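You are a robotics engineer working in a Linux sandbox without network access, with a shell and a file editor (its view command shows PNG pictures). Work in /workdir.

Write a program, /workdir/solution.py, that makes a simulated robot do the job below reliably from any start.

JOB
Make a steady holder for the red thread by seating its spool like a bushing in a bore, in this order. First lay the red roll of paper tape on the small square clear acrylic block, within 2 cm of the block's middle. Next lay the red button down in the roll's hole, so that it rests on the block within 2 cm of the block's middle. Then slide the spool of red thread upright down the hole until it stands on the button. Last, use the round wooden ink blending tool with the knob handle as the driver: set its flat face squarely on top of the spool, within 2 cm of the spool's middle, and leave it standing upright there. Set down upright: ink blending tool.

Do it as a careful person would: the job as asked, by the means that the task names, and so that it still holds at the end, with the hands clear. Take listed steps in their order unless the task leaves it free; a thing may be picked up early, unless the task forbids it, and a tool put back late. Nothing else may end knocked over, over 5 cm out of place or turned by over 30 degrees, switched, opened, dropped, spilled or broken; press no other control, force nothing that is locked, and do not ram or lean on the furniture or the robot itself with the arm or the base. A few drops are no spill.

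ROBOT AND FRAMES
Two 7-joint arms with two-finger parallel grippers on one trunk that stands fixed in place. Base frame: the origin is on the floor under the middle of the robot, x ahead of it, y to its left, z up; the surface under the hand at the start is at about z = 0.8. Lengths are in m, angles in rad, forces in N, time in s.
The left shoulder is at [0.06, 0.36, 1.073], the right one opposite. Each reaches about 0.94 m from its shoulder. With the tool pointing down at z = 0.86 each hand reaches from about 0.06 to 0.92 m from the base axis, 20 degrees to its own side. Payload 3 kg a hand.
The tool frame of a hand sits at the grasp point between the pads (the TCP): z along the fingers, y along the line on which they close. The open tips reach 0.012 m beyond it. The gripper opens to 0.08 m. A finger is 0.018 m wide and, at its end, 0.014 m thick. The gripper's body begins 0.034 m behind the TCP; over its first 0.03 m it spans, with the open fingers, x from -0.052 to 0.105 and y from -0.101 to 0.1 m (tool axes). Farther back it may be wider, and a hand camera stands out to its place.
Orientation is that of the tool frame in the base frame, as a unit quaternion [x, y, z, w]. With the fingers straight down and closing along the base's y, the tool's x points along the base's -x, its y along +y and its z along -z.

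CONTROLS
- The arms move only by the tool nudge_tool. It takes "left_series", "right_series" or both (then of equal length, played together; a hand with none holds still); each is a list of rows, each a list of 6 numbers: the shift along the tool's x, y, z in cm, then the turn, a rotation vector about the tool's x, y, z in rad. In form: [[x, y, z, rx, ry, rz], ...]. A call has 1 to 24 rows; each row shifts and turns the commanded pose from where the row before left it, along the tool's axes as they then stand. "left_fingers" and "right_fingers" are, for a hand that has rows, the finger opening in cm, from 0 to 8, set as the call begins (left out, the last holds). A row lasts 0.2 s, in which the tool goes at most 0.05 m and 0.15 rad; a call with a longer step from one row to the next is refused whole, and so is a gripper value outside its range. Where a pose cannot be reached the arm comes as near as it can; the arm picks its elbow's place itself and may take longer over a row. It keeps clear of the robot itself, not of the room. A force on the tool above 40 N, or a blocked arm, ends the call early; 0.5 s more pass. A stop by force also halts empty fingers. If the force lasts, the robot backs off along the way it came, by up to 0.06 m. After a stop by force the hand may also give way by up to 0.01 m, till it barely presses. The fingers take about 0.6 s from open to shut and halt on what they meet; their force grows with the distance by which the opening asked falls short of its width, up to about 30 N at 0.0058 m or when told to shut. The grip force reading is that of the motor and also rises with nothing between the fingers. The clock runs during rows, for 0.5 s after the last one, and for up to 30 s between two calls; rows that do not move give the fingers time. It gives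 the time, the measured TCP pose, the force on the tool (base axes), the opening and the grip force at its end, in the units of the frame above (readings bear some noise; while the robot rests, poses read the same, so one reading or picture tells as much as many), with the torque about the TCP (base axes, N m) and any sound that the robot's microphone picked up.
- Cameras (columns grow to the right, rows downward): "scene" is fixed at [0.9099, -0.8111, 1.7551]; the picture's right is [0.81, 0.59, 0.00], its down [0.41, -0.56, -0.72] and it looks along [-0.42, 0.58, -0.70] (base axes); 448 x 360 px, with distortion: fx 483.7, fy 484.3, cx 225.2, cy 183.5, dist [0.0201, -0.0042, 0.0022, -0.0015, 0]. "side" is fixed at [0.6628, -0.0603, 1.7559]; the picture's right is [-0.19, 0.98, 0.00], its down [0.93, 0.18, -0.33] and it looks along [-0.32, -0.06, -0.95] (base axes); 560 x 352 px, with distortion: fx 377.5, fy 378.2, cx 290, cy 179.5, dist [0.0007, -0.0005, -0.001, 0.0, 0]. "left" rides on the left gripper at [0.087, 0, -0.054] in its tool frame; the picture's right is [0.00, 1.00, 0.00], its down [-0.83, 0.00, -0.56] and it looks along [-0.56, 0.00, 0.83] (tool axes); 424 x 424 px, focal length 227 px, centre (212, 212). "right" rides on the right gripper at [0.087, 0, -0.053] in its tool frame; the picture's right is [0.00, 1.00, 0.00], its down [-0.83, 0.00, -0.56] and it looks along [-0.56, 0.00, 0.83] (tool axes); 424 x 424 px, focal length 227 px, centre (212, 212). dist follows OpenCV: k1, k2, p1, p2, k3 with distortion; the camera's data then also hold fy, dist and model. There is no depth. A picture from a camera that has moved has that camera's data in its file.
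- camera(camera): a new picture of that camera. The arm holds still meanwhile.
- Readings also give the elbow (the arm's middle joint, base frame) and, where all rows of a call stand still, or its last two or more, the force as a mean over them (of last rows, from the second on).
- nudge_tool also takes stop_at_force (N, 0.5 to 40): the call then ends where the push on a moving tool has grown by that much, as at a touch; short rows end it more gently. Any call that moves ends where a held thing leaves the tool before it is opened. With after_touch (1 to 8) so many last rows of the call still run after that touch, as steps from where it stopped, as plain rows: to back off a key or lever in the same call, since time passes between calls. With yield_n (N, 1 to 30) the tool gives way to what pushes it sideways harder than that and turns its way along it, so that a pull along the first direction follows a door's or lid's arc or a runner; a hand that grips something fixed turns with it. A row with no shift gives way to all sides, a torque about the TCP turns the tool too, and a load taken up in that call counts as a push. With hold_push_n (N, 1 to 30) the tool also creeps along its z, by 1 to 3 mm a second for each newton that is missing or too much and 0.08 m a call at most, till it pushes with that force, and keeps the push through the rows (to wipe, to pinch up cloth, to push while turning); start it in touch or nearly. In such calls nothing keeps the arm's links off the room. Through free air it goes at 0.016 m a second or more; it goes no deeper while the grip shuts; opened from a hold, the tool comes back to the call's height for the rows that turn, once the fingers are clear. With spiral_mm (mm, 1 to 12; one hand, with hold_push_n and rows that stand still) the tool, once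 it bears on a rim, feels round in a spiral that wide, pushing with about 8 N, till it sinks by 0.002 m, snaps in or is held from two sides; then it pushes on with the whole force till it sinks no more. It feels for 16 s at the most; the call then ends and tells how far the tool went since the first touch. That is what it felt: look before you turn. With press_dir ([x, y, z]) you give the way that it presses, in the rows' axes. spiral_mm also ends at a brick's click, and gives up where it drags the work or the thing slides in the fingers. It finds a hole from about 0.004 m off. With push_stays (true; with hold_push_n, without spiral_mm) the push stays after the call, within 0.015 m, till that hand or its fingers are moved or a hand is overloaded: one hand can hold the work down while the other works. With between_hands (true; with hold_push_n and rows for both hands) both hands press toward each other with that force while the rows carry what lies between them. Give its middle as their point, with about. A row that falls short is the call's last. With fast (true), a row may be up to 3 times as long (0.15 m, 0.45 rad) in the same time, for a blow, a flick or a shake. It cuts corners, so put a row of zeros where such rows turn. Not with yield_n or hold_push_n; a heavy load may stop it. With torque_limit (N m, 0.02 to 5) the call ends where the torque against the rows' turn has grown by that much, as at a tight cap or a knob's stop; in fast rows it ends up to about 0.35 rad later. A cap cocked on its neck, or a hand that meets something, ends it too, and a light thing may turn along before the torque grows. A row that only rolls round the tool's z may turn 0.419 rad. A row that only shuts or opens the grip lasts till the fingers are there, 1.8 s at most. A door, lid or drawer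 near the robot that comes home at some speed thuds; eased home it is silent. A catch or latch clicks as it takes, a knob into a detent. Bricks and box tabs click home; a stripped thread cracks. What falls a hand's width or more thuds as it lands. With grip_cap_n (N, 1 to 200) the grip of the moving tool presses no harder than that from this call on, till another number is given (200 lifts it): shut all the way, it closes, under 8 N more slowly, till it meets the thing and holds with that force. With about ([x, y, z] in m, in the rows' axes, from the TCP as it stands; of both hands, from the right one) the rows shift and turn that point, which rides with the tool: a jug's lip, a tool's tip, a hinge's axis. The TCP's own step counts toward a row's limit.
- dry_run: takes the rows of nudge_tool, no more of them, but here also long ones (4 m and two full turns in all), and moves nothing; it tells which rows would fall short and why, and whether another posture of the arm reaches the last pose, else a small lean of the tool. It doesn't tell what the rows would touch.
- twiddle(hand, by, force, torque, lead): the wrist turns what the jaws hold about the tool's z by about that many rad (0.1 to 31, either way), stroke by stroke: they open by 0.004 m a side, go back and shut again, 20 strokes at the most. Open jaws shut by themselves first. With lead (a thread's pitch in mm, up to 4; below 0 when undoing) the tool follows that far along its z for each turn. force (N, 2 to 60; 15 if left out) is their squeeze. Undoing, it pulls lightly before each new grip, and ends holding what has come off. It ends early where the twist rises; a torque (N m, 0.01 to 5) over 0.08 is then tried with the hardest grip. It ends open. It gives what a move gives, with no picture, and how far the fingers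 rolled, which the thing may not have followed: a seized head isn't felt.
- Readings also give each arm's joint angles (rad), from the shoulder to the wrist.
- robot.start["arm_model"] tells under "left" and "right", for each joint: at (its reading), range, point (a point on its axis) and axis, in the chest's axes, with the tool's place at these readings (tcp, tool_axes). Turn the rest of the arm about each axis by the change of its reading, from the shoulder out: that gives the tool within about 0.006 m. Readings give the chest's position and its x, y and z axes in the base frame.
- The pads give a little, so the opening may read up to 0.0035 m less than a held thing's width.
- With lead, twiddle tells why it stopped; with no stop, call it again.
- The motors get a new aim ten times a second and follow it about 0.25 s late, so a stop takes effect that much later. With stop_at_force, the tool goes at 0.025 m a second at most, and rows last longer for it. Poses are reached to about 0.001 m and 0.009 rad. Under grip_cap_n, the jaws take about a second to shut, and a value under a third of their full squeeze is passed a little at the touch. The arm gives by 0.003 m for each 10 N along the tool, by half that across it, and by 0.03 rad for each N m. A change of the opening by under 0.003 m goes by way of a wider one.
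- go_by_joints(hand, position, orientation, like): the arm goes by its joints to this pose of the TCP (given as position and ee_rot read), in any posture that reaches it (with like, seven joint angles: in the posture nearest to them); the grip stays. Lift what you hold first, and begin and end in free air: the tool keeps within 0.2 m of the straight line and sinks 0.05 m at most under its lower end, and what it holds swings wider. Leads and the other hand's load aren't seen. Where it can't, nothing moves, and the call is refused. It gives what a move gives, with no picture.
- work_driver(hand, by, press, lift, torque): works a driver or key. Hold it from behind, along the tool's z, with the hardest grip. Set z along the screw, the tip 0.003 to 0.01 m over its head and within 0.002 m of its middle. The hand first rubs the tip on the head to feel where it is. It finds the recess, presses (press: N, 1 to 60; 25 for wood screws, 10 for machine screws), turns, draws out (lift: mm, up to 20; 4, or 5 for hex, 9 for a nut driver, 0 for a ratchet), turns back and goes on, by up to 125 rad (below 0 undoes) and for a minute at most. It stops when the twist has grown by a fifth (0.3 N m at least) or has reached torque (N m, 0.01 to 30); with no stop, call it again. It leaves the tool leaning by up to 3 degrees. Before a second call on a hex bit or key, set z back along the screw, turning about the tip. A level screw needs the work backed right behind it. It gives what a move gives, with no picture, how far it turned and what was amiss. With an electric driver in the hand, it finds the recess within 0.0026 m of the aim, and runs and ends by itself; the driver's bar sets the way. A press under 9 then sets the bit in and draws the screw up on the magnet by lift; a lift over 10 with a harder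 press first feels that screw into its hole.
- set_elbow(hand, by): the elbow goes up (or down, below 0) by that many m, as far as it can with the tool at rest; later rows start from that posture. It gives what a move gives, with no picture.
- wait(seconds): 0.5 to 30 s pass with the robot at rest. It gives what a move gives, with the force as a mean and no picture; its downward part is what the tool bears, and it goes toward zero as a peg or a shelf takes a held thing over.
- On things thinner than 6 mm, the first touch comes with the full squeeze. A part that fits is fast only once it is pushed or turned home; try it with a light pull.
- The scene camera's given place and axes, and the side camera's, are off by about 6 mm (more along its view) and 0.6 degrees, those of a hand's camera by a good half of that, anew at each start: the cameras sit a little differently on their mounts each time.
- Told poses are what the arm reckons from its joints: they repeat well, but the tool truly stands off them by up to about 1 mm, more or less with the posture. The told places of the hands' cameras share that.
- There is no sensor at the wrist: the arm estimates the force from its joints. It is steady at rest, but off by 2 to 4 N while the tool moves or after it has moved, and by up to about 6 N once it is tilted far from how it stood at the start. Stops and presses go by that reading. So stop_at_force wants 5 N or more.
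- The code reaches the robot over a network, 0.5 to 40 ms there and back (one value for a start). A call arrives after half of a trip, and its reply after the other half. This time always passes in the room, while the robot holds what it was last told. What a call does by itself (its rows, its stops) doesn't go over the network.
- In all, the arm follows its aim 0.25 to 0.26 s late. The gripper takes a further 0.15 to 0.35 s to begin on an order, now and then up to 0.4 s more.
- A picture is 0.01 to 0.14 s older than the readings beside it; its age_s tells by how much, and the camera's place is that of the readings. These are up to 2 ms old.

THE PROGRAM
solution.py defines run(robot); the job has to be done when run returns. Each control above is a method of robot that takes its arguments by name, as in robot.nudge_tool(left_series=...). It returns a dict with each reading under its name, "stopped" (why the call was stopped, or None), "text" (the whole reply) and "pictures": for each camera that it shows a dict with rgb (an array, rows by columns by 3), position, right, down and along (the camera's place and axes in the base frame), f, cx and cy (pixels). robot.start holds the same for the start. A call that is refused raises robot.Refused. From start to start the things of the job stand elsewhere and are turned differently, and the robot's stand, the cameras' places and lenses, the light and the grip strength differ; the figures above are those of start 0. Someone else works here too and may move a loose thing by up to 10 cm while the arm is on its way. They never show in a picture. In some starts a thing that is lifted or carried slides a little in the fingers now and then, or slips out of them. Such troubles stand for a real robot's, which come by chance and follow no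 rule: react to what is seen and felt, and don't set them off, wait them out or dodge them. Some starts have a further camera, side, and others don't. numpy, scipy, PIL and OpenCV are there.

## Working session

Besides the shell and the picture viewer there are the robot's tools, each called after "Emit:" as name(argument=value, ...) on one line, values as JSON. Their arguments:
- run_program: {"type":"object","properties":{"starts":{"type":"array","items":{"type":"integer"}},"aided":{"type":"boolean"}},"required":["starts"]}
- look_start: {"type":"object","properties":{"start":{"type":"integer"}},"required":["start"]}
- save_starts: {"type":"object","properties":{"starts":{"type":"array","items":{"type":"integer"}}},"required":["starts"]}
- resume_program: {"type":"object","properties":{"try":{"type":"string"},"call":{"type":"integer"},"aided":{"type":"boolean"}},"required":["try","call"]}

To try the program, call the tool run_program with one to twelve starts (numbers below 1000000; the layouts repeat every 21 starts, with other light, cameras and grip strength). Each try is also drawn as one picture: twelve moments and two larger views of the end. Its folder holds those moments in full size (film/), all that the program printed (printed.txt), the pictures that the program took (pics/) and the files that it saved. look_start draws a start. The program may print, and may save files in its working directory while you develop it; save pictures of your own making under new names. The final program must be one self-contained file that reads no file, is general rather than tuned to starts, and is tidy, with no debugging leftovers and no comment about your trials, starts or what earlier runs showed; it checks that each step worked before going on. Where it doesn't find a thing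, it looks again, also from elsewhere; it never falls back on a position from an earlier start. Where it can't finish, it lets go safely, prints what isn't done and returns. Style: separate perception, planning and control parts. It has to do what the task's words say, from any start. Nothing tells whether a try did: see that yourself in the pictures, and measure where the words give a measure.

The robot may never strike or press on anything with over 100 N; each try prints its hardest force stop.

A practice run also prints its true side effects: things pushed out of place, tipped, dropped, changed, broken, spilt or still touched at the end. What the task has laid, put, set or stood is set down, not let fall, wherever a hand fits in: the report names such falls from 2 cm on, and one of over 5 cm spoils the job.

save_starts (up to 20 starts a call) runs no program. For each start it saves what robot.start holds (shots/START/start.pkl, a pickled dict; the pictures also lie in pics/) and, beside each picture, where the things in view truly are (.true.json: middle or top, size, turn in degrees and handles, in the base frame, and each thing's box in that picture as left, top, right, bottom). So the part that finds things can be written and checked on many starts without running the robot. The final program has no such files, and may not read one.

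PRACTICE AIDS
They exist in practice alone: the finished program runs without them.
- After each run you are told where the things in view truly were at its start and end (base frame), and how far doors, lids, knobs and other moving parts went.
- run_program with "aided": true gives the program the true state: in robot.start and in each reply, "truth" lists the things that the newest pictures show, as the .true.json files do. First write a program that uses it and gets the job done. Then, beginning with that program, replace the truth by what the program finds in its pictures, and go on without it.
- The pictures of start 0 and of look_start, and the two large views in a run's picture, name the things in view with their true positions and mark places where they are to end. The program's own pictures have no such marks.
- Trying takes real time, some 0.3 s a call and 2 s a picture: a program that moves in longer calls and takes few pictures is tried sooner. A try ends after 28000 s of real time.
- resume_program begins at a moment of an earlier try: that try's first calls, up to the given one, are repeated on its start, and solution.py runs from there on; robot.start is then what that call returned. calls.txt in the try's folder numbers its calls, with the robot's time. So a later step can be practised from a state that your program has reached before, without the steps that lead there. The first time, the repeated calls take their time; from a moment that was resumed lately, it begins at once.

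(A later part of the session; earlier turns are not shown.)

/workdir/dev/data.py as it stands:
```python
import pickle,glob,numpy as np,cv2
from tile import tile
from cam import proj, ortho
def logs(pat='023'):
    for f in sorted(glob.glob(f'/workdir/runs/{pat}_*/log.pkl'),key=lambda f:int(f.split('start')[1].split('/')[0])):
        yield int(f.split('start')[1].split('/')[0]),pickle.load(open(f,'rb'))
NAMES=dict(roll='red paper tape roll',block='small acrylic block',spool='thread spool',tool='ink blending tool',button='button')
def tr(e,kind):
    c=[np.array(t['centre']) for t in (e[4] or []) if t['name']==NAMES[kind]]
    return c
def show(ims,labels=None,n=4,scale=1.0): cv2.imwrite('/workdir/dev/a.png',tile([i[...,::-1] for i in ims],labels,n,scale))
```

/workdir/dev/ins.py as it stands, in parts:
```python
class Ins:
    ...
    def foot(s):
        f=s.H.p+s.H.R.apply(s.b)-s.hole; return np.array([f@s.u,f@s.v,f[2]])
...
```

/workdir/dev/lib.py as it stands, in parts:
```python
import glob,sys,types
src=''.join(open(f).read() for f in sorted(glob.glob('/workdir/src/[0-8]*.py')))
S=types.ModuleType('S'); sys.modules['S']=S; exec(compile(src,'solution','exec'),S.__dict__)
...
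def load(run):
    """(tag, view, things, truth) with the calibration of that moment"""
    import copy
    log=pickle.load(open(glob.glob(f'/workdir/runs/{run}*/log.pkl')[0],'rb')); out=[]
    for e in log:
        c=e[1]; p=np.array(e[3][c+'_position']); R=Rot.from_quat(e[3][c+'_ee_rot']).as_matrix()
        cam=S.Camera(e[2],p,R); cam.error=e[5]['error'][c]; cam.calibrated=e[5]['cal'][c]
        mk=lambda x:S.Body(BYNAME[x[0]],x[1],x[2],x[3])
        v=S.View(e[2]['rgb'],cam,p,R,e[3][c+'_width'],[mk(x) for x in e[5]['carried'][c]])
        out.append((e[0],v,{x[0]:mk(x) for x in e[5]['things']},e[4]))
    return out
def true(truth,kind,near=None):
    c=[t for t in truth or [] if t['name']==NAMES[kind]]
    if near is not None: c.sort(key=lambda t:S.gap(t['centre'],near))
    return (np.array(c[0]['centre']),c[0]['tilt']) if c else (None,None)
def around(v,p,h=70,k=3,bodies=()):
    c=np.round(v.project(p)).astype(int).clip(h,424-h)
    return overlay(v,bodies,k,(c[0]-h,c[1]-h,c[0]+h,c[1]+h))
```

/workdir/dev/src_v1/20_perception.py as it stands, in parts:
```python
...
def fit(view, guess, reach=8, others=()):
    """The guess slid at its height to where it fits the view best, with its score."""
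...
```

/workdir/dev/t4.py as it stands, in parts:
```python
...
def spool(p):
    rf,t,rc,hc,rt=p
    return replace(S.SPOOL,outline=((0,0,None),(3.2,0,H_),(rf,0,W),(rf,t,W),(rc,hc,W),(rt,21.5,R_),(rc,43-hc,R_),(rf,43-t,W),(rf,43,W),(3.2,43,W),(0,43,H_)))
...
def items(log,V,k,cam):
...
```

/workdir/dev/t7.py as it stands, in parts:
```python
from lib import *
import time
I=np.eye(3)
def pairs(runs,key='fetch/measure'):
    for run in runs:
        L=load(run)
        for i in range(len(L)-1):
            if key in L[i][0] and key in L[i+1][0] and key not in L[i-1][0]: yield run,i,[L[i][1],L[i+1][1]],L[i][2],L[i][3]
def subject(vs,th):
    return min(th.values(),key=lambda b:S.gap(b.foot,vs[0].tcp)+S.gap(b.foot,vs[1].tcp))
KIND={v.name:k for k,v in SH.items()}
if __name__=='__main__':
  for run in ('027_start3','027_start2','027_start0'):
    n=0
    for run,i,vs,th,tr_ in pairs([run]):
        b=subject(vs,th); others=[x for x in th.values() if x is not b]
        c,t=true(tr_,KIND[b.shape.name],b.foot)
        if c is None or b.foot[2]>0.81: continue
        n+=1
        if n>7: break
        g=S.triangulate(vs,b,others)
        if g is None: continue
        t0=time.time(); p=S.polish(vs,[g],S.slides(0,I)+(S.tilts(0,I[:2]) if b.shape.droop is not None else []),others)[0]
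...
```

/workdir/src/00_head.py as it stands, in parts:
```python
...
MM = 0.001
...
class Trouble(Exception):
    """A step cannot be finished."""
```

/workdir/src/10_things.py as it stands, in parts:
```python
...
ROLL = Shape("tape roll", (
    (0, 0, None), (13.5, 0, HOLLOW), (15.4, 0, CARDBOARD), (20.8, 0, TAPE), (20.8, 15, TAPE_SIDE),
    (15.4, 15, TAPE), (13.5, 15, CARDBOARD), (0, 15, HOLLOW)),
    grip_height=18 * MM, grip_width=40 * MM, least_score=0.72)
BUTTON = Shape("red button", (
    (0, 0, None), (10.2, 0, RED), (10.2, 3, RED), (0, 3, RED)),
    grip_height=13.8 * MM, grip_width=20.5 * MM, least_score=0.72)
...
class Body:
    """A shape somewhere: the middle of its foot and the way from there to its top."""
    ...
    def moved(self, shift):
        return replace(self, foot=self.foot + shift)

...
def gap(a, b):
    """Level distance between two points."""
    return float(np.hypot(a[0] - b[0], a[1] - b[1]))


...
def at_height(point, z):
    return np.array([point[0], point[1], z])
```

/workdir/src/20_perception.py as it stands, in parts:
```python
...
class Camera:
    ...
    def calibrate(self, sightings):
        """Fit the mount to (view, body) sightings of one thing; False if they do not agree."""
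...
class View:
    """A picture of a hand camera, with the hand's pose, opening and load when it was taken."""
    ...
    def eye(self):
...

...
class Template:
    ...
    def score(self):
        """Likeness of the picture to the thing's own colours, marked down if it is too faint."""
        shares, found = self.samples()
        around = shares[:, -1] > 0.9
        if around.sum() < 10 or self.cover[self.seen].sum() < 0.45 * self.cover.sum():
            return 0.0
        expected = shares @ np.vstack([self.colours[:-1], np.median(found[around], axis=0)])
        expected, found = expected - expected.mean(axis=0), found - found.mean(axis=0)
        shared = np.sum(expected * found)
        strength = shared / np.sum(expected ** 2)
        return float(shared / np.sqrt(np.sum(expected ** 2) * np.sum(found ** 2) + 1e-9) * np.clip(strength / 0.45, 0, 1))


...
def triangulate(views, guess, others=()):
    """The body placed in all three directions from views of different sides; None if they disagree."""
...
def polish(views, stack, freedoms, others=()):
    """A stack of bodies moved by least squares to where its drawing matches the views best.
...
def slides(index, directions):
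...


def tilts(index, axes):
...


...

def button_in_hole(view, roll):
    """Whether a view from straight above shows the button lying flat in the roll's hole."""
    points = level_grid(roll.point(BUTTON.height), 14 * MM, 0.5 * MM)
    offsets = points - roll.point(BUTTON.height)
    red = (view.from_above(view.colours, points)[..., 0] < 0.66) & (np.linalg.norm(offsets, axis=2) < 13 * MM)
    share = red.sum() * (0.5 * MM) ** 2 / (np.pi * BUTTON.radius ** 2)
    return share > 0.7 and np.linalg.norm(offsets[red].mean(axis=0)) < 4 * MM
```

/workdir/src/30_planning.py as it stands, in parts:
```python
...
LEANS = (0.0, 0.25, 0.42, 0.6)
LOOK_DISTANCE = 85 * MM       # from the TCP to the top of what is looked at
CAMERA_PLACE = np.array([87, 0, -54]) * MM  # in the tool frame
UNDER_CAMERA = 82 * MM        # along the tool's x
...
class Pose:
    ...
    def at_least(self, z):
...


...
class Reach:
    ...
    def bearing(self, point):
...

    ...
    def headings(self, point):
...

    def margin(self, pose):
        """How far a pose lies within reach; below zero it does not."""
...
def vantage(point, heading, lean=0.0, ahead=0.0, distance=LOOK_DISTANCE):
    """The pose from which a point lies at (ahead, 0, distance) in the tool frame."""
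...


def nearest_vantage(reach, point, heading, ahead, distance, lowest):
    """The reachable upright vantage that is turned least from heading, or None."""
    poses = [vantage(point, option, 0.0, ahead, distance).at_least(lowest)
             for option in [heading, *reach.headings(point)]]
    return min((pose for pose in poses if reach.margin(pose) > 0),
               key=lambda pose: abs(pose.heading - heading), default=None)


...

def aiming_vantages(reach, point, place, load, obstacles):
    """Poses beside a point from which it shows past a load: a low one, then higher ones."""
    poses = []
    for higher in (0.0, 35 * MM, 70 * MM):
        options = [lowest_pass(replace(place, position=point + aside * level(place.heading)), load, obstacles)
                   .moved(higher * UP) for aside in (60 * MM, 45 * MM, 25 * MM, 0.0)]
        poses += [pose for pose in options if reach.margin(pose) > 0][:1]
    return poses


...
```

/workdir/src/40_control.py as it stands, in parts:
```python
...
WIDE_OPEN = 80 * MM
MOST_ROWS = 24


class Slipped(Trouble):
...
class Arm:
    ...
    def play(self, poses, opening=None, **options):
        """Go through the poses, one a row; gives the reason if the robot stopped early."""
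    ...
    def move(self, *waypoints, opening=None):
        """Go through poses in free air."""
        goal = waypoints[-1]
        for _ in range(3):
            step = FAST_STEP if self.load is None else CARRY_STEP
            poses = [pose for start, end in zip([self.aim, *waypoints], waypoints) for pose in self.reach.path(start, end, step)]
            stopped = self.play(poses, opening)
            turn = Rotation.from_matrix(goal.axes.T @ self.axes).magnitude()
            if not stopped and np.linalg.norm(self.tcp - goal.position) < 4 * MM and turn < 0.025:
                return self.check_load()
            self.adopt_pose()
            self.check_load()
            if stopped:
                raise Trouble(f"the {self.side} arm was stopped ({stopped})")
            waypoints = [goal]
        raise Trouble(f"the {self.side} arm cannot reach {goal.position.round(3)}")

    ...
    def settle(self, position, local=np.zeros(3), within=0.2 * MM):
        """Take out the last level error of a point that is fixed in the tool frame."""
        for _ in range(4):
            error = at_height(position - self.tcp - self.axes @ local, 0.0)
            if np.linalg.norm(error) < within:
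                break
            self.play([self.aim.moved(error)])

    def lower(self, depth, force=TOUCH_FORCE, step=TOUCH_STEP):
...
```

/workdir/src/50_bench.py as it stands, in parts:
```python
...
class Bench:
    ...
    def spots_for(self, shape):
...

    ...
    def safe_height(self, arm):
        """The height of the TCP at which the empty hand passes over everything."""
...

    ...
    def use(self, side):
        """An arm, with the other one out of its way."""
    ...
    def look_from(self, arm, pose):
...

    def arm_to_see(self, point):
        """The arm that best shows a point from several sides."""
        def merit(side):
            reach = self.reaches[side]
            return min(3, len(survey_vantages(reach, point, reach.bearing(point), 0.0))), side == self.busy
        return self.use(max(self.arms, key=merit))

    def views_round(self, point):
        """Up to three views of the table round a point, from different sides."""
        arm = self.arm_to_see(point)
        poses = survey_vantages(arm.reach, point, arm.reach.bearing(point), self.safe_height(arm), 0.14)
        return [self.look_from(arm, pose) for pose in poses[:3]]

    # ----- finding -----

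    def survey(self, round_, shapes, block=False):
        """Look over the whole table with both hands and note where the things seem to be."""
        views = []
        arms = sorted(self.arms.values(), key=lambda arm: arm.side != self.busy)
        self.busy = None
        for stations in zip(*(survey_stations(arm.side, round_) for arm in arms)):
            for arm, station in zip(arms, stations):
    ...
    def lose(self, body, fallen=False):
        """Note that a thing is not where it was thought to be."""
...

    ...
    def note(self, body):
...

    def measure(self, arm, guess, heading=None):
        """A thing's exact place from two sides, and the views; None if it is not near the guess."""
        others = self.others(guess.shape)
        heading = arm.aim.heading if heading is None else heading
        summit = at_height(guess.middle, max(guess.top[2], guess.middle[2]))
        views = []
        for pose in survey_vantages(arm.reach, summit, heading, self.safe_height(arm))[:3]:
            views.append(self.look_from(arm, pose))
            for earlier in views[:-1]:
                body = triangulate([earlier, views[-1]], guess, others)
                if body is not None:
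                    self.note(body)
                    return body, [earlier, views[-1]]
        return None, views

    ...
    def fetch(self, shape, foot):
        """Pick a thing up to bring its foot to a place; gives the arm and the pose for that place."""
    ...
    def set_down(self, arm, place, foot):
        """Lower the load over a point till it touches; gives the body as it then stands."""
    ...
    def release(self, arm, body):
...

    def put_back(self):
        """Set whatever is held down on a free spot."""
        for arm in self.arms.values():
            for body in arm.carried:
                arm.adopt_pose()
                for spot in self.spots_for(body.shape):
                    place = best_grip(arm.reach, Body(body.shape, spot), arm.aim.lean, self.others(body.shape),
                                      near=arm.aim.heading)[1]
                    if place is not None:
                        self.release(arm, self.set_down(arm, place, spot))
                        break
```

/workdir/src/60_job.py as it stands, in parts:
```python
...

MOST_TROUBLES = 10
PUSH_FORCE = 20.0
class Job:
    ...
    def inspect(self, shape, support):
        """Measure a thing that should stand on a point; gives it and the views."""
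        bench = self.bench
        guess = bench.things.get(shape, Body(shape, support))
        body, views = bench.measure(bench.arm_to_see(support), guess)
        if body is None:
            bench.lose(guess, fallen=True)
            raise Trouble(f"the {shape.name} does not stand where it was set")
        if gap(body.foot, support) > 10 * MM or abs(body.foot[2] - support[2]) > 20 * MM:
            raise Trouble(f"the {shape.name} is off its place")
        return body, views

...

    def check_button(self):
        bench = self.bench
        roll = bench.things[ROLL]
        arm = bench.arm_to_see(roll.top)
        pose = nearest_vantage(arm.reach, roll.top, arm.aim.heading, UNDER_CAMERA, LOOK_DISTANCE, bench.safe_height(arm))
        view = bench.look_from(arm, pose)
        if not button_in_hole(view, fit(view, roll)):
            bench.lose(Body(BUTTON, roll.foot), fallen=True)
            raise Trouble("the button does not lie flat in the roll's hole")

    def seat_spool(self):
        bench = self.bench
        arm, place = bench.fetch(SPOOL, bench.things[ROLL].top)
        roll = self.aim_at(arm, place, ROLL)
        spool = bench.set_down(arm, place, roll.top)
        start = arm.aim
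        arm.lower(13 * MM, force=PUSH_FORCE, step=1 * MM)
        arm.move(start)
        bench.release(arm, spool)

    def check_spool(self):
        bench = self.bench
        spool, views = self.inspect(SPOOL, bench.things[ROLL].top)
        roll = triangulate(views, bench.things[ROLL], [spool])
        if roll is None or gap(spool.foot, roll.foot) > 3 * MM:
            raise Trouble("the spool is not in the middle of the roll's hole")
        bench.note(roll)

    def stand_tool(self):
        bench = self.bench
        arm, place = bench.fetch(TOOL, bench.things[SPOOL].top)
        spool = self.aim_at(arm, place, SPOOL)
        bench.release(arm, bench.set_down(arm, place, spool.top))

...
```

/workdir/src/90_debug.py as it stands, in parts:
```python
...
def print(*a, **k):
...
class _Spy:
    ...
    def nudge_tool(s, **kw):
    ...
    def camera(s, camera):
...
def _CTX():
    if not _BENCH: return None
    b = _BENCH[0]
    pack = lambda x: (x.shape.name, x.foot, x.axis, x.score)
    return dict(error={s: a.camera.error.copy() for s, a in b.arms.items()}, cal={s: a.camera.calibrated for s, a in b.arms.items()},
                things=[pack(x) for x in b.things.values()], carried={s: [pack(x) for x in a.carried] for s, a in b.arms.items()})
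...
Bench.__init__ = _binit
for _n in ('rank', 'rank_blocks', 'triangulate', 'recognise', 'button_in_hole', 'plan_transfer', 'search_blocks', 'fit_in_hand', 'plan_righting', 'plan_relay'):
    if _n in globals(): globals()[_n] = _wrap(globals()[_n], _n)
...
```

```bash
cd /workdir && cat > solution.py <<'E'
import numpy as np
from scipy.spatial.transform import Rotation as R
def run(robot):
    s=robot.start; p=s['pictures']['right']
    A=lambda p:R.from_matrix(np.column_stack([p[k] for k in('right','down','along')])).as_matrix()
    T=R.from_quat(s['right_ee_rot']).as_matrix(); place=T.T@(np.array(p['position'])-s['right_position']); M=T.T@A(p)
    def cam():
        r=robot.camera(camera='right'); p=r['pictures']['right']; T=A(p)@M.T
        return ((np.array(p['position'])-T@place)*1000).round(1), r.get('right_position'), r.get('time')
    print(list(robot.camera(camera='right').keys()))
    for rows in ([[-3,2,4,0,0,.1]]*4,[[0.05,0,0,0,0,0]],[[0.05,0,0,0,0,0]],[[0,0.05,0,0,0,0]],[[2,-2,0,0,0,.13]]*6,[[0,0,0,0,0,0]],[[0,0,0.2,0,0,0]]*5):
        r=robot.nudge_tool(right_series=rows); print('nudge',r['right_position'],r['time'],'cam',*cam())
        for k in range(2):
            r=robot.wait(seconds=0.5); print('  wait',r['right_position'],r['time'],'cam',*cam())
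E
```

```text
(no output)
```

Emit:
run_program(starts=[2], aided=true)

```text
start 2: the program crashed; ended at 0 s after 2 calls; force stops 0; side effects: none; picture: runs/028_start2/film.png
truly, at the start (base frame, m): red paper tape roll middle [0.4, -0.046, 0.807], turned 141.0 degrees; small acrylic block middle [0.712, -0.108, 0.809], turned -75.0 degrees; button middle [0.516, -0.231, 0.802], turned 168.0 degrees; thread spool middle [0.578, 0.019, 0.821], turned -139.0 degrees; ink blending tool middle [0.464, 0.059, 0.832], turned -160.0 degrees; button middle [0.555, -0.3, 0.802], turned -90.0 degrees; large acrylic block middle [0.655, 0.175, 0.806], turned -82.0 degrees; teal sparkle pen middle [0.627, -0.465, 0.806], turned 92.0 degrees; fine-tip glue bottle middle [0.555, -0.5, 0.812], turned -90.0 degrees; glue nozzle middle [0.595, -0.5, 0.812], turned -90.0 degrees; white background card middle [0.67, 0.3, 0.8], turned -94.0 degrees; silver sparkle pen middle [0.664, -0.468, 0.806], turned 95.0 degrees; cream note card middle [0.755, 0.175, 0.8], turned -87.0 degrees; gold sparkle pen middle [0.701, -0.472, 0.806], turned 98.0 degrees; teal pen cap middle [0.629, -0.52, 0.806], turned 92.0 degrees; wax picker middle [0.735, -0.447, 0.804], turned -3.0 degrees
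truly, at the end (base frame, m): red paper tape roll middle [0.4, -0.046, 0.807], turned 141.0 degrees; small acrylic block middle [0.712, -0.108, 0.809], turned -75.0 degrees; button middle [0.516, -0.231, 0.802], turned 168.0 degrees; thread spool middle [0.578, 0.019, 0.821], turned -139.0 degrees; ink blending tool middle [0.464, 0.059, 0.832], turned -160.0 degrees; button middle [0.555, -0.3, 0.802], turned -90.0 degrees; large acrylic block middle [0.655, 0.175, 0.806], turned -82.0 degrees; teal sparkle pen middle [0.627, -0.465, 0.806], turned 92.0 degrees; fine-tip glue bottle middle [0.555, -0.5, 0.812], turned -90.0 degrees; white background card middle [0.67, 0.3, 0.8], turned -94.0 degrees; glue nozzle middle [0.595, -0.5, 0.812], turned -90.0 degrees; silver sparkle pen middle [0.664, -0.468, 0.806], turned 95.0 degrees; cream note card middle [0.755, 0.175, 0.8], turned -87.0 degrees; gold sparkle pen middle [0.701, -0.472, 0.806], turned 98.0 degrees; teal pen cap middle [0.629, -0.52, 0.806], turned 92.0 degrees; wax picker middle [0.735, -0.447, 0.804], turned -3.0 degrees
['stopped', 'text', 'taken', 'truth', 'pictures']
Traceback (most recent call last):
  File "solution.py", line 12, in run
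    r=robot.nudge_tool(right_series=rows); print('nudge',r['right_position'],r['time'],'cam',*cam())
Refused: row 1 steps farther than a row can; nothing moved
```

```bash
cd /workdir && sed -i 's/\[\[-3,2,4,0,0,.1\]\]/[[-2,2,3,0,0,.1]]/; s/^    print(list(robot.camera.*/    r=robot.camera(camera="right"); print(r["text"][:300], r["taken"])/' solution.py
```

```text
(no output)
```

Emit:
run_program(starts=[2], aided=true)

```text
start 2: the program ran to its end; ended at 22 s after 43 calls; force stops 0; side effects: none; picture: runs/029_start2/film.png
truly, at the start (base frame, m): red paper tape roll middle [0.4, -0.046, 0.807], turned 141.0 degrees; small acrylic block middle [0.712, -0.108, 0.809], turned -75.0 degrees; button middle [0.516, -0.231, 0.802], turned 168.0 degrees; thread spool middle [0.578, 0.019, 0.821], turned -139.0 degrees; ink blending tool middle [0.464, 0.059, 0.832], turned -160.0 degrees; button middle [0.555, -0.3, 0.802], turned -90.0 degrees; large acrylic block middle [0.655, 0.175, 0.806], turned -82.0 degrees; teal sparkle pen middle [0.627, -0.465, 0.806], turned 92.0 degrees; fine-tip glue bottle middle [0.555, -0.5, 0.812], turned -90.0 degrees; glue nozzle middle [0.595, -0.5, 0.812], turned -90.0 degrees; white background card middle [0.67, 0.3, 0.8], turned -94.0 degrees; silver sparkle pen middle [0.664, -0.468, 0.806], turned 95.0 degrees; cream note card middle [0.755, 0.175, 0.8], turned -87.0 degrees; gold sparkle pen middle [0.701, -0.472, 0.806], turned 98.0 degrees; teal pen cap middle [0.629, -0.52, 0.806], turned 92.0 degrees; wax picker middle [0.735, -0.447, 0.804], turned -3.0 degrees
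truly, at the end (base frame, m): red paper tape roll middle [0.4, -0.046, 0.807], turned 141.0 degrees; small acrylic block middle [0.712, -0.108, 0.809], turned -75.0 degrees; button middle [0.516, -0.231, 0.802], turned 168.0 degrees; thread spool middle [0.578, 0.019, 0.821], turned -139.0 degrees; ink blending tool middle [0.464, 0.059, 0.832], turned -160.0 degrees; button middle [0.555, -0.3, 0.802], turned -90.0 degrees; fine-tip glue bottle middle [0.555, -0.5, 0.812], turned -90.0 degrees; teal sparkle pen middle [0.627, -0.465, 0.806], turned 92.0 degrees; glue nozzle middle [0.595, -0.5, 0.812], turned -90.0 degrees; large acrylic block middle [0.655, 0.175, 0.806], turned -82.0 degrees; silver sparkle pen middle [0.664, -0.468, 0.806], turned 95.0 degrees; white background card middle [0.67, 0.3, 0.8], turned -94.0 degrees; medium silver snowflake middle [0.727, -0.098, 0.804], turned -88.0 degrees; gold sparkle pen middle [0.701, -0.472, 0.806], turned 98.0 degrees; teal pen cap middle [0.629, -0.52, 0.806], turned 92.0 degrees; cream note card middle [0.755, 0.175, 0.8], turned -87.0 degrees
taken 
nudge [0.6081, -0.2404, 0.9964] 1.4 cam [ 608.1 -240.1  996.8] None None
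  wait [0.6082, -0.2408, 0.9957] 2.4 cam [ 608.3 -240.4  996. ] None None
  wait [0.6082, -0.2407, 0.9957] 3.5 cam [ 608.3 -240.4  996. ] None None
nudge [0.6082, -0.2408, 0.9957] 4.2 cam [ 608.3 -240.4  996. ] None None
  wait [0.6082, -0.2408, 0.9957] 5.3 cam [ 608.3 -240.4  996. ] None None
  wait [0.6082, -0.2407, 0.9957] 6.3 cam [ 608.3 -240.4  996. ] None None
nudge [0.6072, -0.2406, 0.9958] 7.1 cam [ 607.3 -240.2  996. ] None None
  wait [0.6072, -0.2406, 0.9959] 8.1 cam [ 607.3 -240.3  996. ] None None
  wait [0.6072, -0.2406, 0.9959] 9.2 cam [ 607.3 -240.3  996. ] None None
nudge [0.6075, -0.2393, 0.9958] 9.9 cam [ 607.6 -239.2  996. ] None None
  wait [0.6074, -0.2394, 0.9958] 11.0 cam [ 607.5 -239.3  996. ] None None
  wait [0.6075, -0.2394, 0.9958] 12.0 cam [ 607.6 -239.3  996. ] None None
nudge [0.4422, -0.2498, 0.9957] 13.8 cam [ 443.1 -249.4  996. ] None None
  wait [0.4424, -0.2496, 0.996] 14.8 cam [ 443.1 -248.9  996.2] None None
  wait [0.4424, -0.2496, 0.996] 15.9 cam [ 443.1 -248.9  996.2] None None
nudge [0.4424, -0.2496, 0.996] 16.6 cam [ 443.1 -248.9  996.3] None None
  wait [0.4424, -0.2496, 0.996] 17.7 cam [ 443.1 -248.9  996.2] None None
  wait [0.4424, -0.2496, 0.996] 18.7 cam [ 443.1 -248.9  996.3] None None
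nudge [0.4423, -0.2497, 0.9864] 20.3 cam [ 443.  -249.   986.5] None None
  wait [0.4423, -0.2497, 0.9865] 21.3 cam [ 443.  -249.   986.7] None None
  wait [0.4423, -0.2497, 0.9865] 22.4 cam [ 443.  -249.   986.6] None None
```

```bash
cd /workdir/dev && cat > t8.py <<'E'
from lib import *
from t7 import KIND,subject
import copy
A=lambda p:Rot.from_matrix(np.column_stack([p[k] for k in('right','down','along')])).as_matrix()
for run in ('027_start3','027_start2','027_start0','027_start7'):
    log=pickle.load(open(f'/workdir/runs/{run}/log.pkl','rb')); L=load(run)
    for side in ('left','right'):
        idx=[i for i,l in enumerate(L) if 'calibrate' in l[0] and log[i][1]==side][-6:]
        if len(idx)<4: continue
        for mode in ('reading','camera'):
            cam=copy.copy(L[idx[0]][1].camera); cam.error=np.zeros(6)
            def view(i):
                v=L[i][1]; p=log[i][2]; T,tcp=v.tool_axes,v.tcp
                if mode=='camera': T=A(p)@cam.told_axes.T; tcp=np.array(p['position'])-T@cam.told_place
                return S.View(v.rgb,cam,tcp,T,v.opening,v.carried)
            vs=[view(i) for i in idx]; th=L[idx[0]][2]; b=subject(vs[2:],th); others=[x for x in th.values() if x is not b]
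            for _ in range(2): ok=cam.calibrate([(v,S.fit(v,b,14,others)) for v in vs])
            P=np.array([S.fit(v,b,14,others).foot for v in vs]); cam.calibrated=True
            errs=[]
            for i in range(idx[-1]+1,min(len(L)-1,80)):
                if log[i][1]==side and 'fetch/measure' in L[i][0] and 'fetch/measure' in L[i+1][0] and 'fetch/measure' not in L[i-1][0]:
                    w=[view(i),view(i+1)]; th=L[i][2]; x=subject(w,th); c,t=true(L[i][3],KIND[x.shape.name],x.foot)
                    g=S.triangulate(w,x,[y for y in th.values() if y is not x])
                    if g is not None and c is not None and t==0 and x.foot[2]<.81: errs.append(KIND[x.shape.name][:2]+str(((g.foot-S.at_height(c,.8))*1000).round(1)))
            print(run,side,mode,ok,'res',(P.std(0)[:2]*1000).round(2),*errs[:5])
E
python3 t8.py
```

```text
027_start3 left reading True res [0.05 0.08] ro[-0.1  0.3  0.1] bu[ 0.2  0.4 -0.3] sp[ 0.1 -0.2 -2.3] sp[-0.4  0.2 -0.7] sp[-0.5  0.8 -1.5]
027_start3 left camera True res [0.12 0.1 ] ro[-0.  -0.4  0.2] bu[ 0.1 -0.1 -0.2] sp[-0.1 -0.4 -1.3] sp[-0.4 -0.1 -0.5] sp[-0.5  0.5 -0.8]
027_start2 right reading True res [0.17 0.14] ro[ 0.2 -0.4  0.3] bu[ 0.4 -0.5 -0.1] sp[ 0.3 -0.6 -1.5]
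027_start2 right camera True res [0.08 0.06] ro[ 1.3 -0.7  0.8] bu[ 1.5 -0.9  0. ] sp[ 1.4 -0.9 -1.1]
027_start0 left reading True res [0.19 0.16] ro[-1.1 -0.2  0.4]
027_start0 left camera True res [0.29 0.35] ro[-1.4 -0.2  0.3]
027_start0 right reading True res [0.25 0.17] bu[0.3 0.2 0.7] sp[ 0.6  0.  -0.8] to[ 0.7 -0.3  0.7] to[-0.   0.5  1.1] to[ 1.1 -0.6  1.4]
027_start0 right camera True res [0.26 0.15] bu[-0.1  1.1  1.1] sp[-0.2  1.1 -1.6] to[0.3 0.8 1.3] to[-0.4  1.8  0.8] to[0.6 0.6 1.4]
027_start7 left reading True res [0.09 0.19] ro[ 0.5 -0.4 -1.1] bu[ 0.5 -0.2 -0.3] sp[ 0.2 -0.4 -1.6]
027_start7 left camera True res [0.23 0.16] ro[ 0.3 -0.4 -0.7] bu[0.3 0.3 0.2] sp[-0.   0.2 -1. ]
```

```bash
cd /workdir && cat > dev/ed.py <<'E'
def sub(f,a,b):
    f='/workdir/src/'+f; s=open(f).read(); assert s.count(a)==1,(f,a,s.count(a)); open(f,'w').write(s.replace(a,b))
def between(f,a,b,new):
    f='/workdir/src/'+f; s=open(f).read(); i=s.index(a); j=s.index(b,i) if b else len(s); open(f,'w').write(s[:i]+new+s[j:])
T,P,L,C,B,J,D='10_things.py','20_perception.py','30_planning.py','40_control.py','50_bench.py','60_job.py','90_debug.py'
E
cd dev && python3 - <<'E'
from ed import *
between(L,'def nearest_vantage','def aiming_vantages','''def nearest_vantage(reach, point, heading, ahead, distance, lowest, lean=0.0):
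    """The reachable vantage that is turned least from heading, or None."""
    poses = [vantage(point, option, lean, ahead, distance).at_least(lowest)
             for option in [heading, *reach.headings(point)]]
    return min((pose for pose in poses if reach.margin(pose) > 0),
               key=lambda pose: abs(pose.heading - heading), default=None)


def survey_vantages(reach, point, heading, lowest, distance=LOOK_DISTANCE):
    """Up to three reachable poses that show a point from well apart, the handiest first."""
    wishes = [(turn, 0.0, lean) for lean in (0.0, -0.3) for turn in (0.0, 1.5, -1.5)]
    wishes += [(0.0, UNDER_CAMERA, 0.0), (0.0, 0.0, 0.4), (0.0, -50 * MM, 0.0), (1.5, -90 * MM, -0.3), (-1.5, -90 * MM, -0.3)]
    poses, rays = [], []
    for turn, ahead, lean in wishes:
        pose = nearest_vantage(reach, point, heading + reach.spin * turn, ahead, distance + max(0.0, -ahead), lowest, lean)
        if pose is not None and len(poses) < 3:
            ray = point - pose.position - pose.axes @ CAMERA_PLACE
            ray /= np.linalg.norm(ray)
            if all(ray @ other < np.cos(0.5) for other in rays):
                poses.append(pose)
                rays.append(ray)
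    return poses


def overhead_vantage(reach, point, heading, lowest):
    """A reachable pose with the camera straight over a point, or None."""
    poses = (nearest_vantage(reach, point, heading, CAMERA_PLACE[0] - 0.14 * np.tan(lean), LOOK_DISTANCE, lowest, lean)
             for lean in LEANS)
    return next(filter(None, poses), None)


''')
sub(C,"            stopped = self.play(poses, opening)\n","            stopped = self.play(poses + [goal] * DWELL_ROWS, opening)\n")
sub(C,"            self.play([self.aim.moved(error)])\n","            self.play([self.aim.moved(error)] * (1 + DWELL_ROWS))\n")
sub(C,"MOST_ROWS = 24\n","MOST_ROWS = 24\nDWELL_ROWS = 3  # for the arm to come to rest\n")
between(B,'    def arm_to_see','    # ----- finding','''    def arm_to_see(self, point, exactly=False):
        """The arm that best shows a point from several sides."""
        def merit(side):
            reach = self.reaches[side]
            count = len(survey_vantages(reach, point, reach.bearing(point), 0.0))
            return count > 1 and (self.arms[side].camera.calibrated or not exactly), side == self.busy, count
        return self.use(max(self.arms, key=merit))

    def views_round(self, point):
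        """Views of the table round a point, from different sides."""
        arm = self.arm_to_see(point)
        poses = survey_vantages(arm.reach, point, arm.reach.bearing(point), self.safe_height(arm), 0.14)
        return [self.look_from(arm, pose) for pose in poses]

''')
sub(B,"self.safe_height(arm))[:3]:","self.safe_height(arm)):")
sub(B,'''    def put_back(self):''','''    def set_aside(self, shape):
        spot = self.spots_for(shape)[0]
        arm, place = self.fetch(shape, spot)
        self.release(arm, self.set_down(arm, place, spot))

    def put_back(self):''')
sub(P,'''        if around.sum() < 10 or self.cover[self.seen].sum() < 0.45 * self.cover.sum():''','''        if around.sum() < 10 or self.cover[self.seen].sum() < 0.4 * self.cover.sum():''')
sub(P,'''def button_in_hole''','''def fit_spool_in_roll(views, roll, spool, others):
    """The roll's exact place and the spool's exact place and tilt."""
    axes = np.eye(3)
    return polish(views, [roll, spool], slides(0, axes[:2]) + slides(1, axes) + tilts(1, axes[:2]), others)


def button_in_hole''')
sub(J,"bench.measure(bench.arm_to_see(support), guess)","bench.measure(bench.arm_to_see(support, exactly=True), guess)")
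between(J,'    def check_button','    def seat_spool','''    def check_button(self):
        bench = self.bench
        roll = bench.things[ROLL]
        arm = bench.arm_to_see(roll.top, exactly=True)
        view = bench.look_from(arm, overhead_vantage(arm.reach, roll.top, arm.aim.heading, bench.safe_height(arm)))
        button = Body(BUTTON, roll.foot, score=1.0)
        if not button_in_hole(view, fit(view, roll, others=[button])):
            bench.lose(button, fallen=True)
            raise Trouble("the button does not lie flat in the roll's hole")
        bench.note(button)

''')
between(J,'        roll = triangulate(views, bench','    def stand_tool','''        roll, spool = fit_spool_in_roll(views, bench.things[ROLL], spool, [])
        bench.note(roll)
        bench.note(spool)
        if max(gap(spool.foot, roll.foot), gap(spool.top, roll.foot)) > 2.5 * MM:
            raise Trouble("the spool does not stand upright in the middle of the roll's hole")

''')
sub(J,'MOST_TROUBLES = 10','MOST_TROUBLES = 5')
sub(D,"return dict(error=","return dict(told={s: (a.camera.told_place, a.camera.told_axes) for s, a in b.arms.items()}, error=")
sub(D,"'plan_righting', ","'plan_righting', 'fit_spool_in_roll', ")
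s=open('lib.py').read().replace("cam.calibrated=e[5]['cal'][c]\n","cam.calibrated=e[5]['cal'][c]\n        if 'told' in e[5]: cam.told_place,cam.told_axes=e[5]['told'][c]\n"); open('lib.py','w').write(s)
E
./build.sh
```

```text
1536 ../solution.py
```

Emit:
run_program(starts=[7,1,4,5,6,8], aided=true)

```text
start 7: the program ran to its end; ended at 147 s after 79 calls; force stops 0; side effects: none; picture: runs/030_start7/film.png
truly, at the start (base frame, m): red paper tape roll middle [0.598, 0.025, 0.807], turned 89.0 degrees; small acrylic block middle [0.862, 0.042, 0.809], turned -75.0 degrees; button middle [0.57, -0.231, 0.802], turned 48.0 degrees; thread spool middle [0.627, 0.212, 0.821], turned -163.0 degrees; ink blending tool middle [0.536, 0.088, 0.832], turned -68.0 degrees; button middle [0.705, -0.15, 0.802], turned -90.0 degrees; fine-tip glue bottle middle [0.705, -0.35, 0.812], turned -90.0 degrees; glue nozzle middle [0.745, -0.35, 0.812], turned -90.0 degrees; teal sparkle pen middle [0.777, -0.315, 0.806], turned 92.0 degrees; silver sparkle pen middle [0.814, -0.318, 0.806], turned 95.0 degrees; teal pen cap middle [0.779, -0.37, 0.806], turned 92.0 degrees; gold sparkle pen middle [0.851, -0.322, 0.806], turned 98.0 degrees; silver pen cap middle [0.819, -0.374, 0.806], turned 95.0 degrees; wax picker middle [0.885, -0.297, 0.804], turned -3.0 degrees; large acrylic block middle [0.805, 0.325, 0.806], turned -82.0 degrees; gold pen cap middle [0.858, -0.377, 0.806], turned 98.0 degrees
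truly, at the end (base frame, m): red paper tape roll middle [0.864, 0.041, 0.822], turned -81.0 degrees; small acrylic block middle [0.862, 0.042, 0.809], turned -75.0 degrees; button middle [0.57, -0.231, 0.802], turned 48.0 degrees; thread spool middle [0.627, 0.212, 0.821], turned -163.0 degrees; ink blending tool middle [0.536, 0.088, 0.832], turned -68.0 degrees
Trying again: the left arm cannot reach [0.848 0.061 0.908]
Trying again: the left arm cannot reach [0.825 0.056 0.946]
Trying again: the left arm cannot reach [0.825 0.056 0.946]
Trying again: the left arm cannot reach [0.825 0.056 0.946]
Trying again: the left arm cannot reach [0.825 0.056 0.946]
steps done: 0
cpu 43

start 1: the program ran to its end; ended at 304 s after 159 calls; force stops 0; side effects: none; picture: runs/030_start1/film.png
truly, at the start (base frame, m): red paper tape roll middle [0.504, 0.103, 0.807], turned 57.0 degrees; small acrylic block middle [0.712, -0.058, 0.809], turned -75.0 degrees; button middle [0.538, -0.299, 0.802], turned 146.0 degrees; thread spool middle [0.565, 0.101, 0.821], turned 139.0 degrees; ink blending tool middle [0.43, 0.1, 0.832], turned 153.0 degrees; button middle [0.555, -0.25, 0.802], turned -90.0 degrees; teal sparkle pen middle [0.627, -0.415, 0.806], turned 92.0 degrees; large acrylic block middle [0.655, 0.225, 0.806], turned -82.0 degrees; silver sparkle pen middle [0.664, -0.418, 0.806], turned 95.0 degrees; fine-tip glue bottle middle [0.555, -0.45, 0.812], turned -90.0 degrees; glue nozzle middle [0.595, -0.45, 0.812], turned -90.0 degrees; medium silver snowflake middle [0.727, -0.048, 0.804], turned -88.0 degrees; white background card middle [0.67, 0.35, 0.8], turned -94.0 degrees; gold sparkle pen middle [0.701, -0.422, 0.806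], turned 98.0 degrees; wax picker middle [0.735, -0.397, 0.804], turned -3.0 degrees; large silver snowflake middle [0.784, -0.084, 0.804], turned -33.0 degrees
truly, at the end (base frame, m): red paper tape roll middle [0.714, -0.06, 0.822], turned 6.0 degrees; small acrylic block middle [0.713, -0.058, 0.809], turned -75.0 degrees; button middle [0.714, -0.06, 0.816], turned -107.0 degrees; thread spool middle [0.714, -0.061, 0.85], turned -119.0 degrees; ink blending tool middle [0.714, -0.061, 0.904], turned -143.0 degrees; fine-tip glue bottle middle [0.555, -0.45, 0.812], turned -90.0 degrees; art brush middle [0.615, 0.57, 0.805], turned -88.0 degrees; glue nozzle middle [0.595, -0.45, 0.812], turned -90.0 degrees
steps done: 4
cpu 49

start 4: the program ran to its end; ended at 334 s after 172 calls; force stops 0; side effects: none; picture: runs/030_start4/film.png
truly, at the start (base frame, m): red paper tape roll middle [0.398, 0.093, 0.807], turned 136.0 degrees; small acrylic block middle [0.712, -0.058, 0.809], turned -75.0 degrees; button middle [0.407, -0.238, 0.802], turned -174.0 degrees; thread spool middle [0.533, 0.273, 0.821], turned 40.0 degrees; ink blending tool middle [0.479, 0.078, 0.832], turned -40.0 degrees; button middle [0.555, -0.25, 0.802], turned -90.0 degrees; large acrylic block middle [0.655, 0.225, 0.806], turned -82.0 degrees; white background card middle [0.67, 0.35, 0.8], turned -94.0 degrees; medium silver snowflake middle [0.727, -0.047, 0.804], turned -88.0 degrees; cream note card middle [0.755, 0.225, 0.8], turned -87.0 degrees; teal sparkle pen middle [0.627, -0.414, 0.806], turned 92.0 degrees; white card panel middle [0.768, -0.055, 0.804], turned -129.0 degrees; grid paper pad middle [0.774, -0.061, 0.802],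 turned -90.0 degrees; large silver snowflake middle [0.784, -0.084, 0.804], turned -33.0 degrees; fine-tip glue bottle middle [0.555, -0.45, 0.812], turned -90.0 degrees; small silver snowflake middle [0.769, -0.017, 0.804], turned -67.0 degrees
truly, at the end (base frame, m): red paper tape roll middle [0.713, -0.06, 0.822], turned -102.0 degrees; small acrylic block middle [0.713, -0.058, 0.809], turned -74.0 degrees; button middle [0.712, -0.061, 0.816], turned -76.0 degrees; thread spool middle [0.713, -0.06, 0.85], turned -73.0 degrees; ink blending tool middle [0.713, -0.062, 0.904], turned 29.0 degrees; fine-tip glue bottle middle [0.555, -0.45, 0.812], turned -90.0 degrees; art brush middle [0.615, 0.57, 0.805], turned -88.0 degrees; glue nozzle middle [0.595, -0.45, 0.812], turned -90.0 degrees
truly, parts that move: star punch button slides from 0 (shut) to 8 (open) mm: -0 at the start, -0 to -0 on the way, -0 at the end
steps done: 4
cpu 49

start 5: the program ran to its end; ended at 483 s after 258 calls; force stops 1, the hardest at 40 N; side effects: none; picture: runs/030_start5/film.png
truly, at the start (base frame, m): red paper tape roll middle [0.449, -0.205, 0.807], turned 91.0 degrees; small acrylic block middle [0.612, -0.058, 0.809], turned -75.0 degrees; button middle [0.493, -0.133, 0.802], turned 178.0 degrees; thread spool middle [0.467, 0.376, 0.821], turned -129.0 degrees; ink blending tool middle [0.441, -0.08, 0.832], turned 130.0 degrees; large acrylic block middle [0.555, 0.225, 0.806], turned -82.0 degrees; cream note card middle [0.655, 0.225, 0.8], turned -87.0 degrees; white background card middle [0.57, 0.35, 0.8], turned -94.0 degrees; noel stamp middle [0.735, 0.32, 0.813], turned -100.0 degrees; blue ink pad lid middle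 [0.755, 0.225, 0.812], turned -95.0 degrees; blue ink pad middle [0.755, 0.225, 0.807], turned -95.0 degrees; joy stamp middle [0.8, 0.325, 0.813], turned -84.0 degrees; button middle [0.455, -0.25, 0.802], turned -90.0 degrees; star punch button middle [0.785, 0.465, 0.838], slid to -0.0 (shut 0.0, open 0.008); medium silver snowflake middle [0.627, -0.048, 0.804], turned -88.0 degrees; large silver snowflake middle [0.684, -0.084, 0.804], turned -33.0 degrees
truly, at the end (base frame, m): red paper tape roll middle [0.614, -0.06, 0.822], turned 157.0 degrees; small acrylic block middle [0.613, -0.059, 0.809], turned -75.0 degrees; button middle [0.615, -0.059, 0.816], turned -138.0 degrees; thread spool middle [0.614, -0.06, 0.85], turned 100.0 degrees; ink blending tool middle [0.615, -0.058, 0.904], turned 51.0 degrees; art brush middle [0.515, 0.57, 0.805], turned -88.0 degrees; fine-tip glue bottle middle [0.455, -0.45, 0.812], turned -90.0 degrees; die press crank middle [0.647, -0.695, 0.926], turned to 0.0 degrees (shut 0.0, open 1440.0); glue nozzle middle [0.495, -0.45, 0.812], turned -90.0 degrees; medium snowflake die middle [0.545, -0.575, 0.8], turned -90.0 degrees; gold glitter card middle [0.545, -0.68, 0.8], turned -86.0 degrees; teal pen cap middle [0.529, -0.47, 0.806], turned 92.0 degrees; red square card middle [0.545, -0.785, 0.8], turned -93.0 degrees; silver pen cap middle [0.569, -0.474, 0.806], turned 95.0 degrees; teal sparkle pen middle [0.527, -0.415, 0.806], turned 92.0 degrees; gold pen cap middle [0.608, -0.477, 0.806], turned 98.0 degrees
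truly, parts that move: star punch button slides from 0 (shut) to 8 (open) mm: -0 at the start, -0 to -0 on the way, -0 at the end; third advent drawer slides from 0 (shut) to 92 (open) mm: 0 at the start, 0 to 0 on the way, 0 at the end; second advent drawer slides from 0 (shut) to 92 (open) mm: 0 at the start, 0 to 0 on the way, 0 at the end; die press crank turns from 0 (shut) to 1440 (open) degrees: 0 at the start, 0 to 0 on the way, 0 at the end
Trying again: the red button slipped out of the fingers
Trying again: the button does not lie flat in the roll's hole
steps done: 4
cpu 77

start 6: the program ran to its end; ended at 584 s after 325 calls; force stops 0; side effects: spool red tipped; picture: runs/030_start6/film.png
truly, at the start (base frame, m): red paper tape roll middle [0.317, -0.061, 0.807], turned 175.0 degrees; small acrylic block middle [0.612, -0.058, 0.809], turned -75.0 degrees; button middle [0.274, -0.264, 0.802], turned 49.0 degrees; thread spool middle [0.362, 0.291, 0.821], turned -41.0 degrees; ink blending tool middle [0.389, 0.189, 0.832], turned 159.0 degrees; large silver snowflake middle [0.684, -0.084, 0.804], turned -33.0 degrees; grid paper pad middle [0.674, -0.061, 0.802], turned -90.0 degrees; white card panel middle [0.668, -0.055, 0.804], turned -129.0 degrees; medium silver snowflake middle [0.627, -0.047, 0.804], turned -88.0 degrees; small silver snowflake middle [0.669, -0.017, 0.804], turned -67.0 degrees; aqua snowflake middle [0.782, -0.228, 0.817], turned -77.0 degrees; practice card middle [0.806, -0.193, 0.816], turned -100.0 degrees; scratched cutting plate middle [0.801, -0.207, 0.814], turned -96.0 degrees; yellow plastic shim middle [0.808, -0.209, 0.812], turned -93.0 degrees; frosted base plate middle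 [0.802, -0.212, 0.807], turned -97.0 degrees; button middle [0.455, -0.25, 0.802], turned -90.0 degrees
truly, at the end (base frame, m): red paper tape roll middle [0.616, -0.069, 0.822], turned 101.0 degrees; small acrylic block middle [0.614, -0.057, 0.809], turned -74.0 degrees; button middle [0.615, -0.07, 0.816], turned -32.0 degrees; thread spool middle [0.616, -0.069, 0.85], turned 145.0 degrees; ink blending tool middle [0.617, -0.069, 0.904], turned -143.0 degrees; fine-tip glue bottle middle [0.455, -0.45, 0.812], turned -90.0 degrees; art brush middle [0.515, 0.57, 0.805], turned -88.0 degrees; die press crank middle [0.647, -0.695, 0.926], turned to 0.0 degrees (shut 0.0, open 1440.0); glue nozzle middle [0.495, -0.45, 0.812], turned -90.0 degrees; medium snowflake die middle [0.545, -0.575, 0.8], turned -90.0 degrees; gold glitter card middle [0.545, -0.68, 0.8], turned -86.0 degrees; teal pen cap middle [0.529, -0.47, 0.806], turned 92.0 degrees; red square card middle [0.545, -0.785, 0.8], turned -93.0 degrees; silver pen cap middle [0.569, -0.474, 0.806], turned 95.0 degrees; teal sparkle pen middle [0.527, -0.414, 0.806], turned 92.0 degrees; gold pen cap middle [0.608, -0.477, 0.806], turned 98.0 degrees
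truly, parts that move: third advent drawer slides from 0 (shut) to 92 (open) mm: 0 at the start, 0 to 0 on the way, 0 at the end; second advent drawer slides from 0 (shut) to 92 (open) mm: 0 at the start, 0 to 0 on the way, 0 at the end; star punch button slides from 0 (shut) to 8 (open) mm: -0 at the start, -0 to -0 on the way, -0 at the end; die press crank turns from 0 (shut) to 1440 (open) degrees: 0 at the start, 0 to 0 on the way, 0 at the end
Trying again: the red button slipped out of the fingers
Trying again: the spool does not stand upright in the middle of the roll's hole
Trying again: the thread spool is off its place
Trying again: the tape roll is no longer in its place
steps done: 4
cpu 69

start 8: the program ran to its end; ended at 275 s after 143 calls; force stops 0; side effects: none; picture: runs/030_start8/film.png
truly, at the start (base frame, m): red paper tape roll middle [0.478, -0.038, 0.807], turned -151.0 degrees; small acrylic block middle [0.612, -0.008, 0.809], turned -75.0 degrees; button middle [0.444, -0.302, 0.802], turned 157.0 degrees; thread spool middle [0.444, 0.068, 0.821], turned -31.0 degrees; ink blending tool middle [0.381, -0.065, 0.832], turned 173.0 degrees; small silver snowflake middle [0.669, 0.033, 0.804], turned -67.0 degrees; button middle [0.455, -0.2, 0.802], turned -90.0 degrees; cream note card middle [0.655, 0.275, 0.8], turned -87.0 degrees; teal sparkle pen middle [0.527, -0.364, 0.806], turned 92.0 degrees; medium silver snowflake middle [0.627, 0.003, 0.804], turned -88.0 degrees; large acrylic block middle [0.555, 0.275, 0.806], turned -82.0 degrees; fine-tip glue bottle middle [0.455, -0.4, 0.812], turned -90.0 degrees; glue nozzle middle [0.495, -0.4, 0.812], turned -90.0 degrees; blue ink pad lid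 middle [0.755, 0.275, 0.812], turned -95.0 degrees; white card panel middle [0.668, -0.005, 0.804], turned -129.0 degrees; silver sparkle pen middle [0.564, -0.368, 0.806], turned 95.0 degrees
truly, at the end (base frame, m): red paper tape roll middle [0.615, -0.009, 0.822], turned -66.0 degrees; small acrylic block middle [0.613, -0.008, 0.809], turned -75.0 degrees; button middle [0.616, -0.01, 0.816], turned 93.0 degrees; thread spool middle [0.615, -0.009, 0.85], turned -117.0 degrees; ink blending tool middle [0.616, -0.009, 0.904], turned 103.0 degrees; art brush middle [0.515, 0.62, 0.805], turned -88.0 degrees; die press crank middle [0.647, -0.645, 0.926], turned to 0.0 degrees (shut 0.0, open 1440.0); gold glitter card middle [0.545, -0.63, 0.8], turned -86.0 degrees; medium snowflake die middle [0.545, -0.525, 0.8], turned -90.0 degrees; fine-tip glue bottle middle [0.455, -0.4, 0.812], turned -90.0 degrees; red square card middle [0.545, -0.735, 0.8], turned -93.0 degrees; glue nozzle middle [0.495, -0.4, 0.812], turned -90.0 degrees; teal pen cap middle [0.529, -0.42, 0.806], turned 92.0 degrees; silver pen cap middle [0.569, -0.424, 0.806], turned 95.0 degrees
truly, parts that move: third advent drawer slides from 0 (shut) to 92 (open) mm: 0 at the start, 0 to 0 on the way, 0 at the end; star punch button slides from 0 (shut) to 8 (open) mm: -0 at the start, -0 to -0 on the way, -0 at the end; die press crank turns from 0 (shut) to 1440 (open) degrees: 0 at the start, 0 to 0 on the way, 0 at the end
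steps done: 4
cpu 51
```

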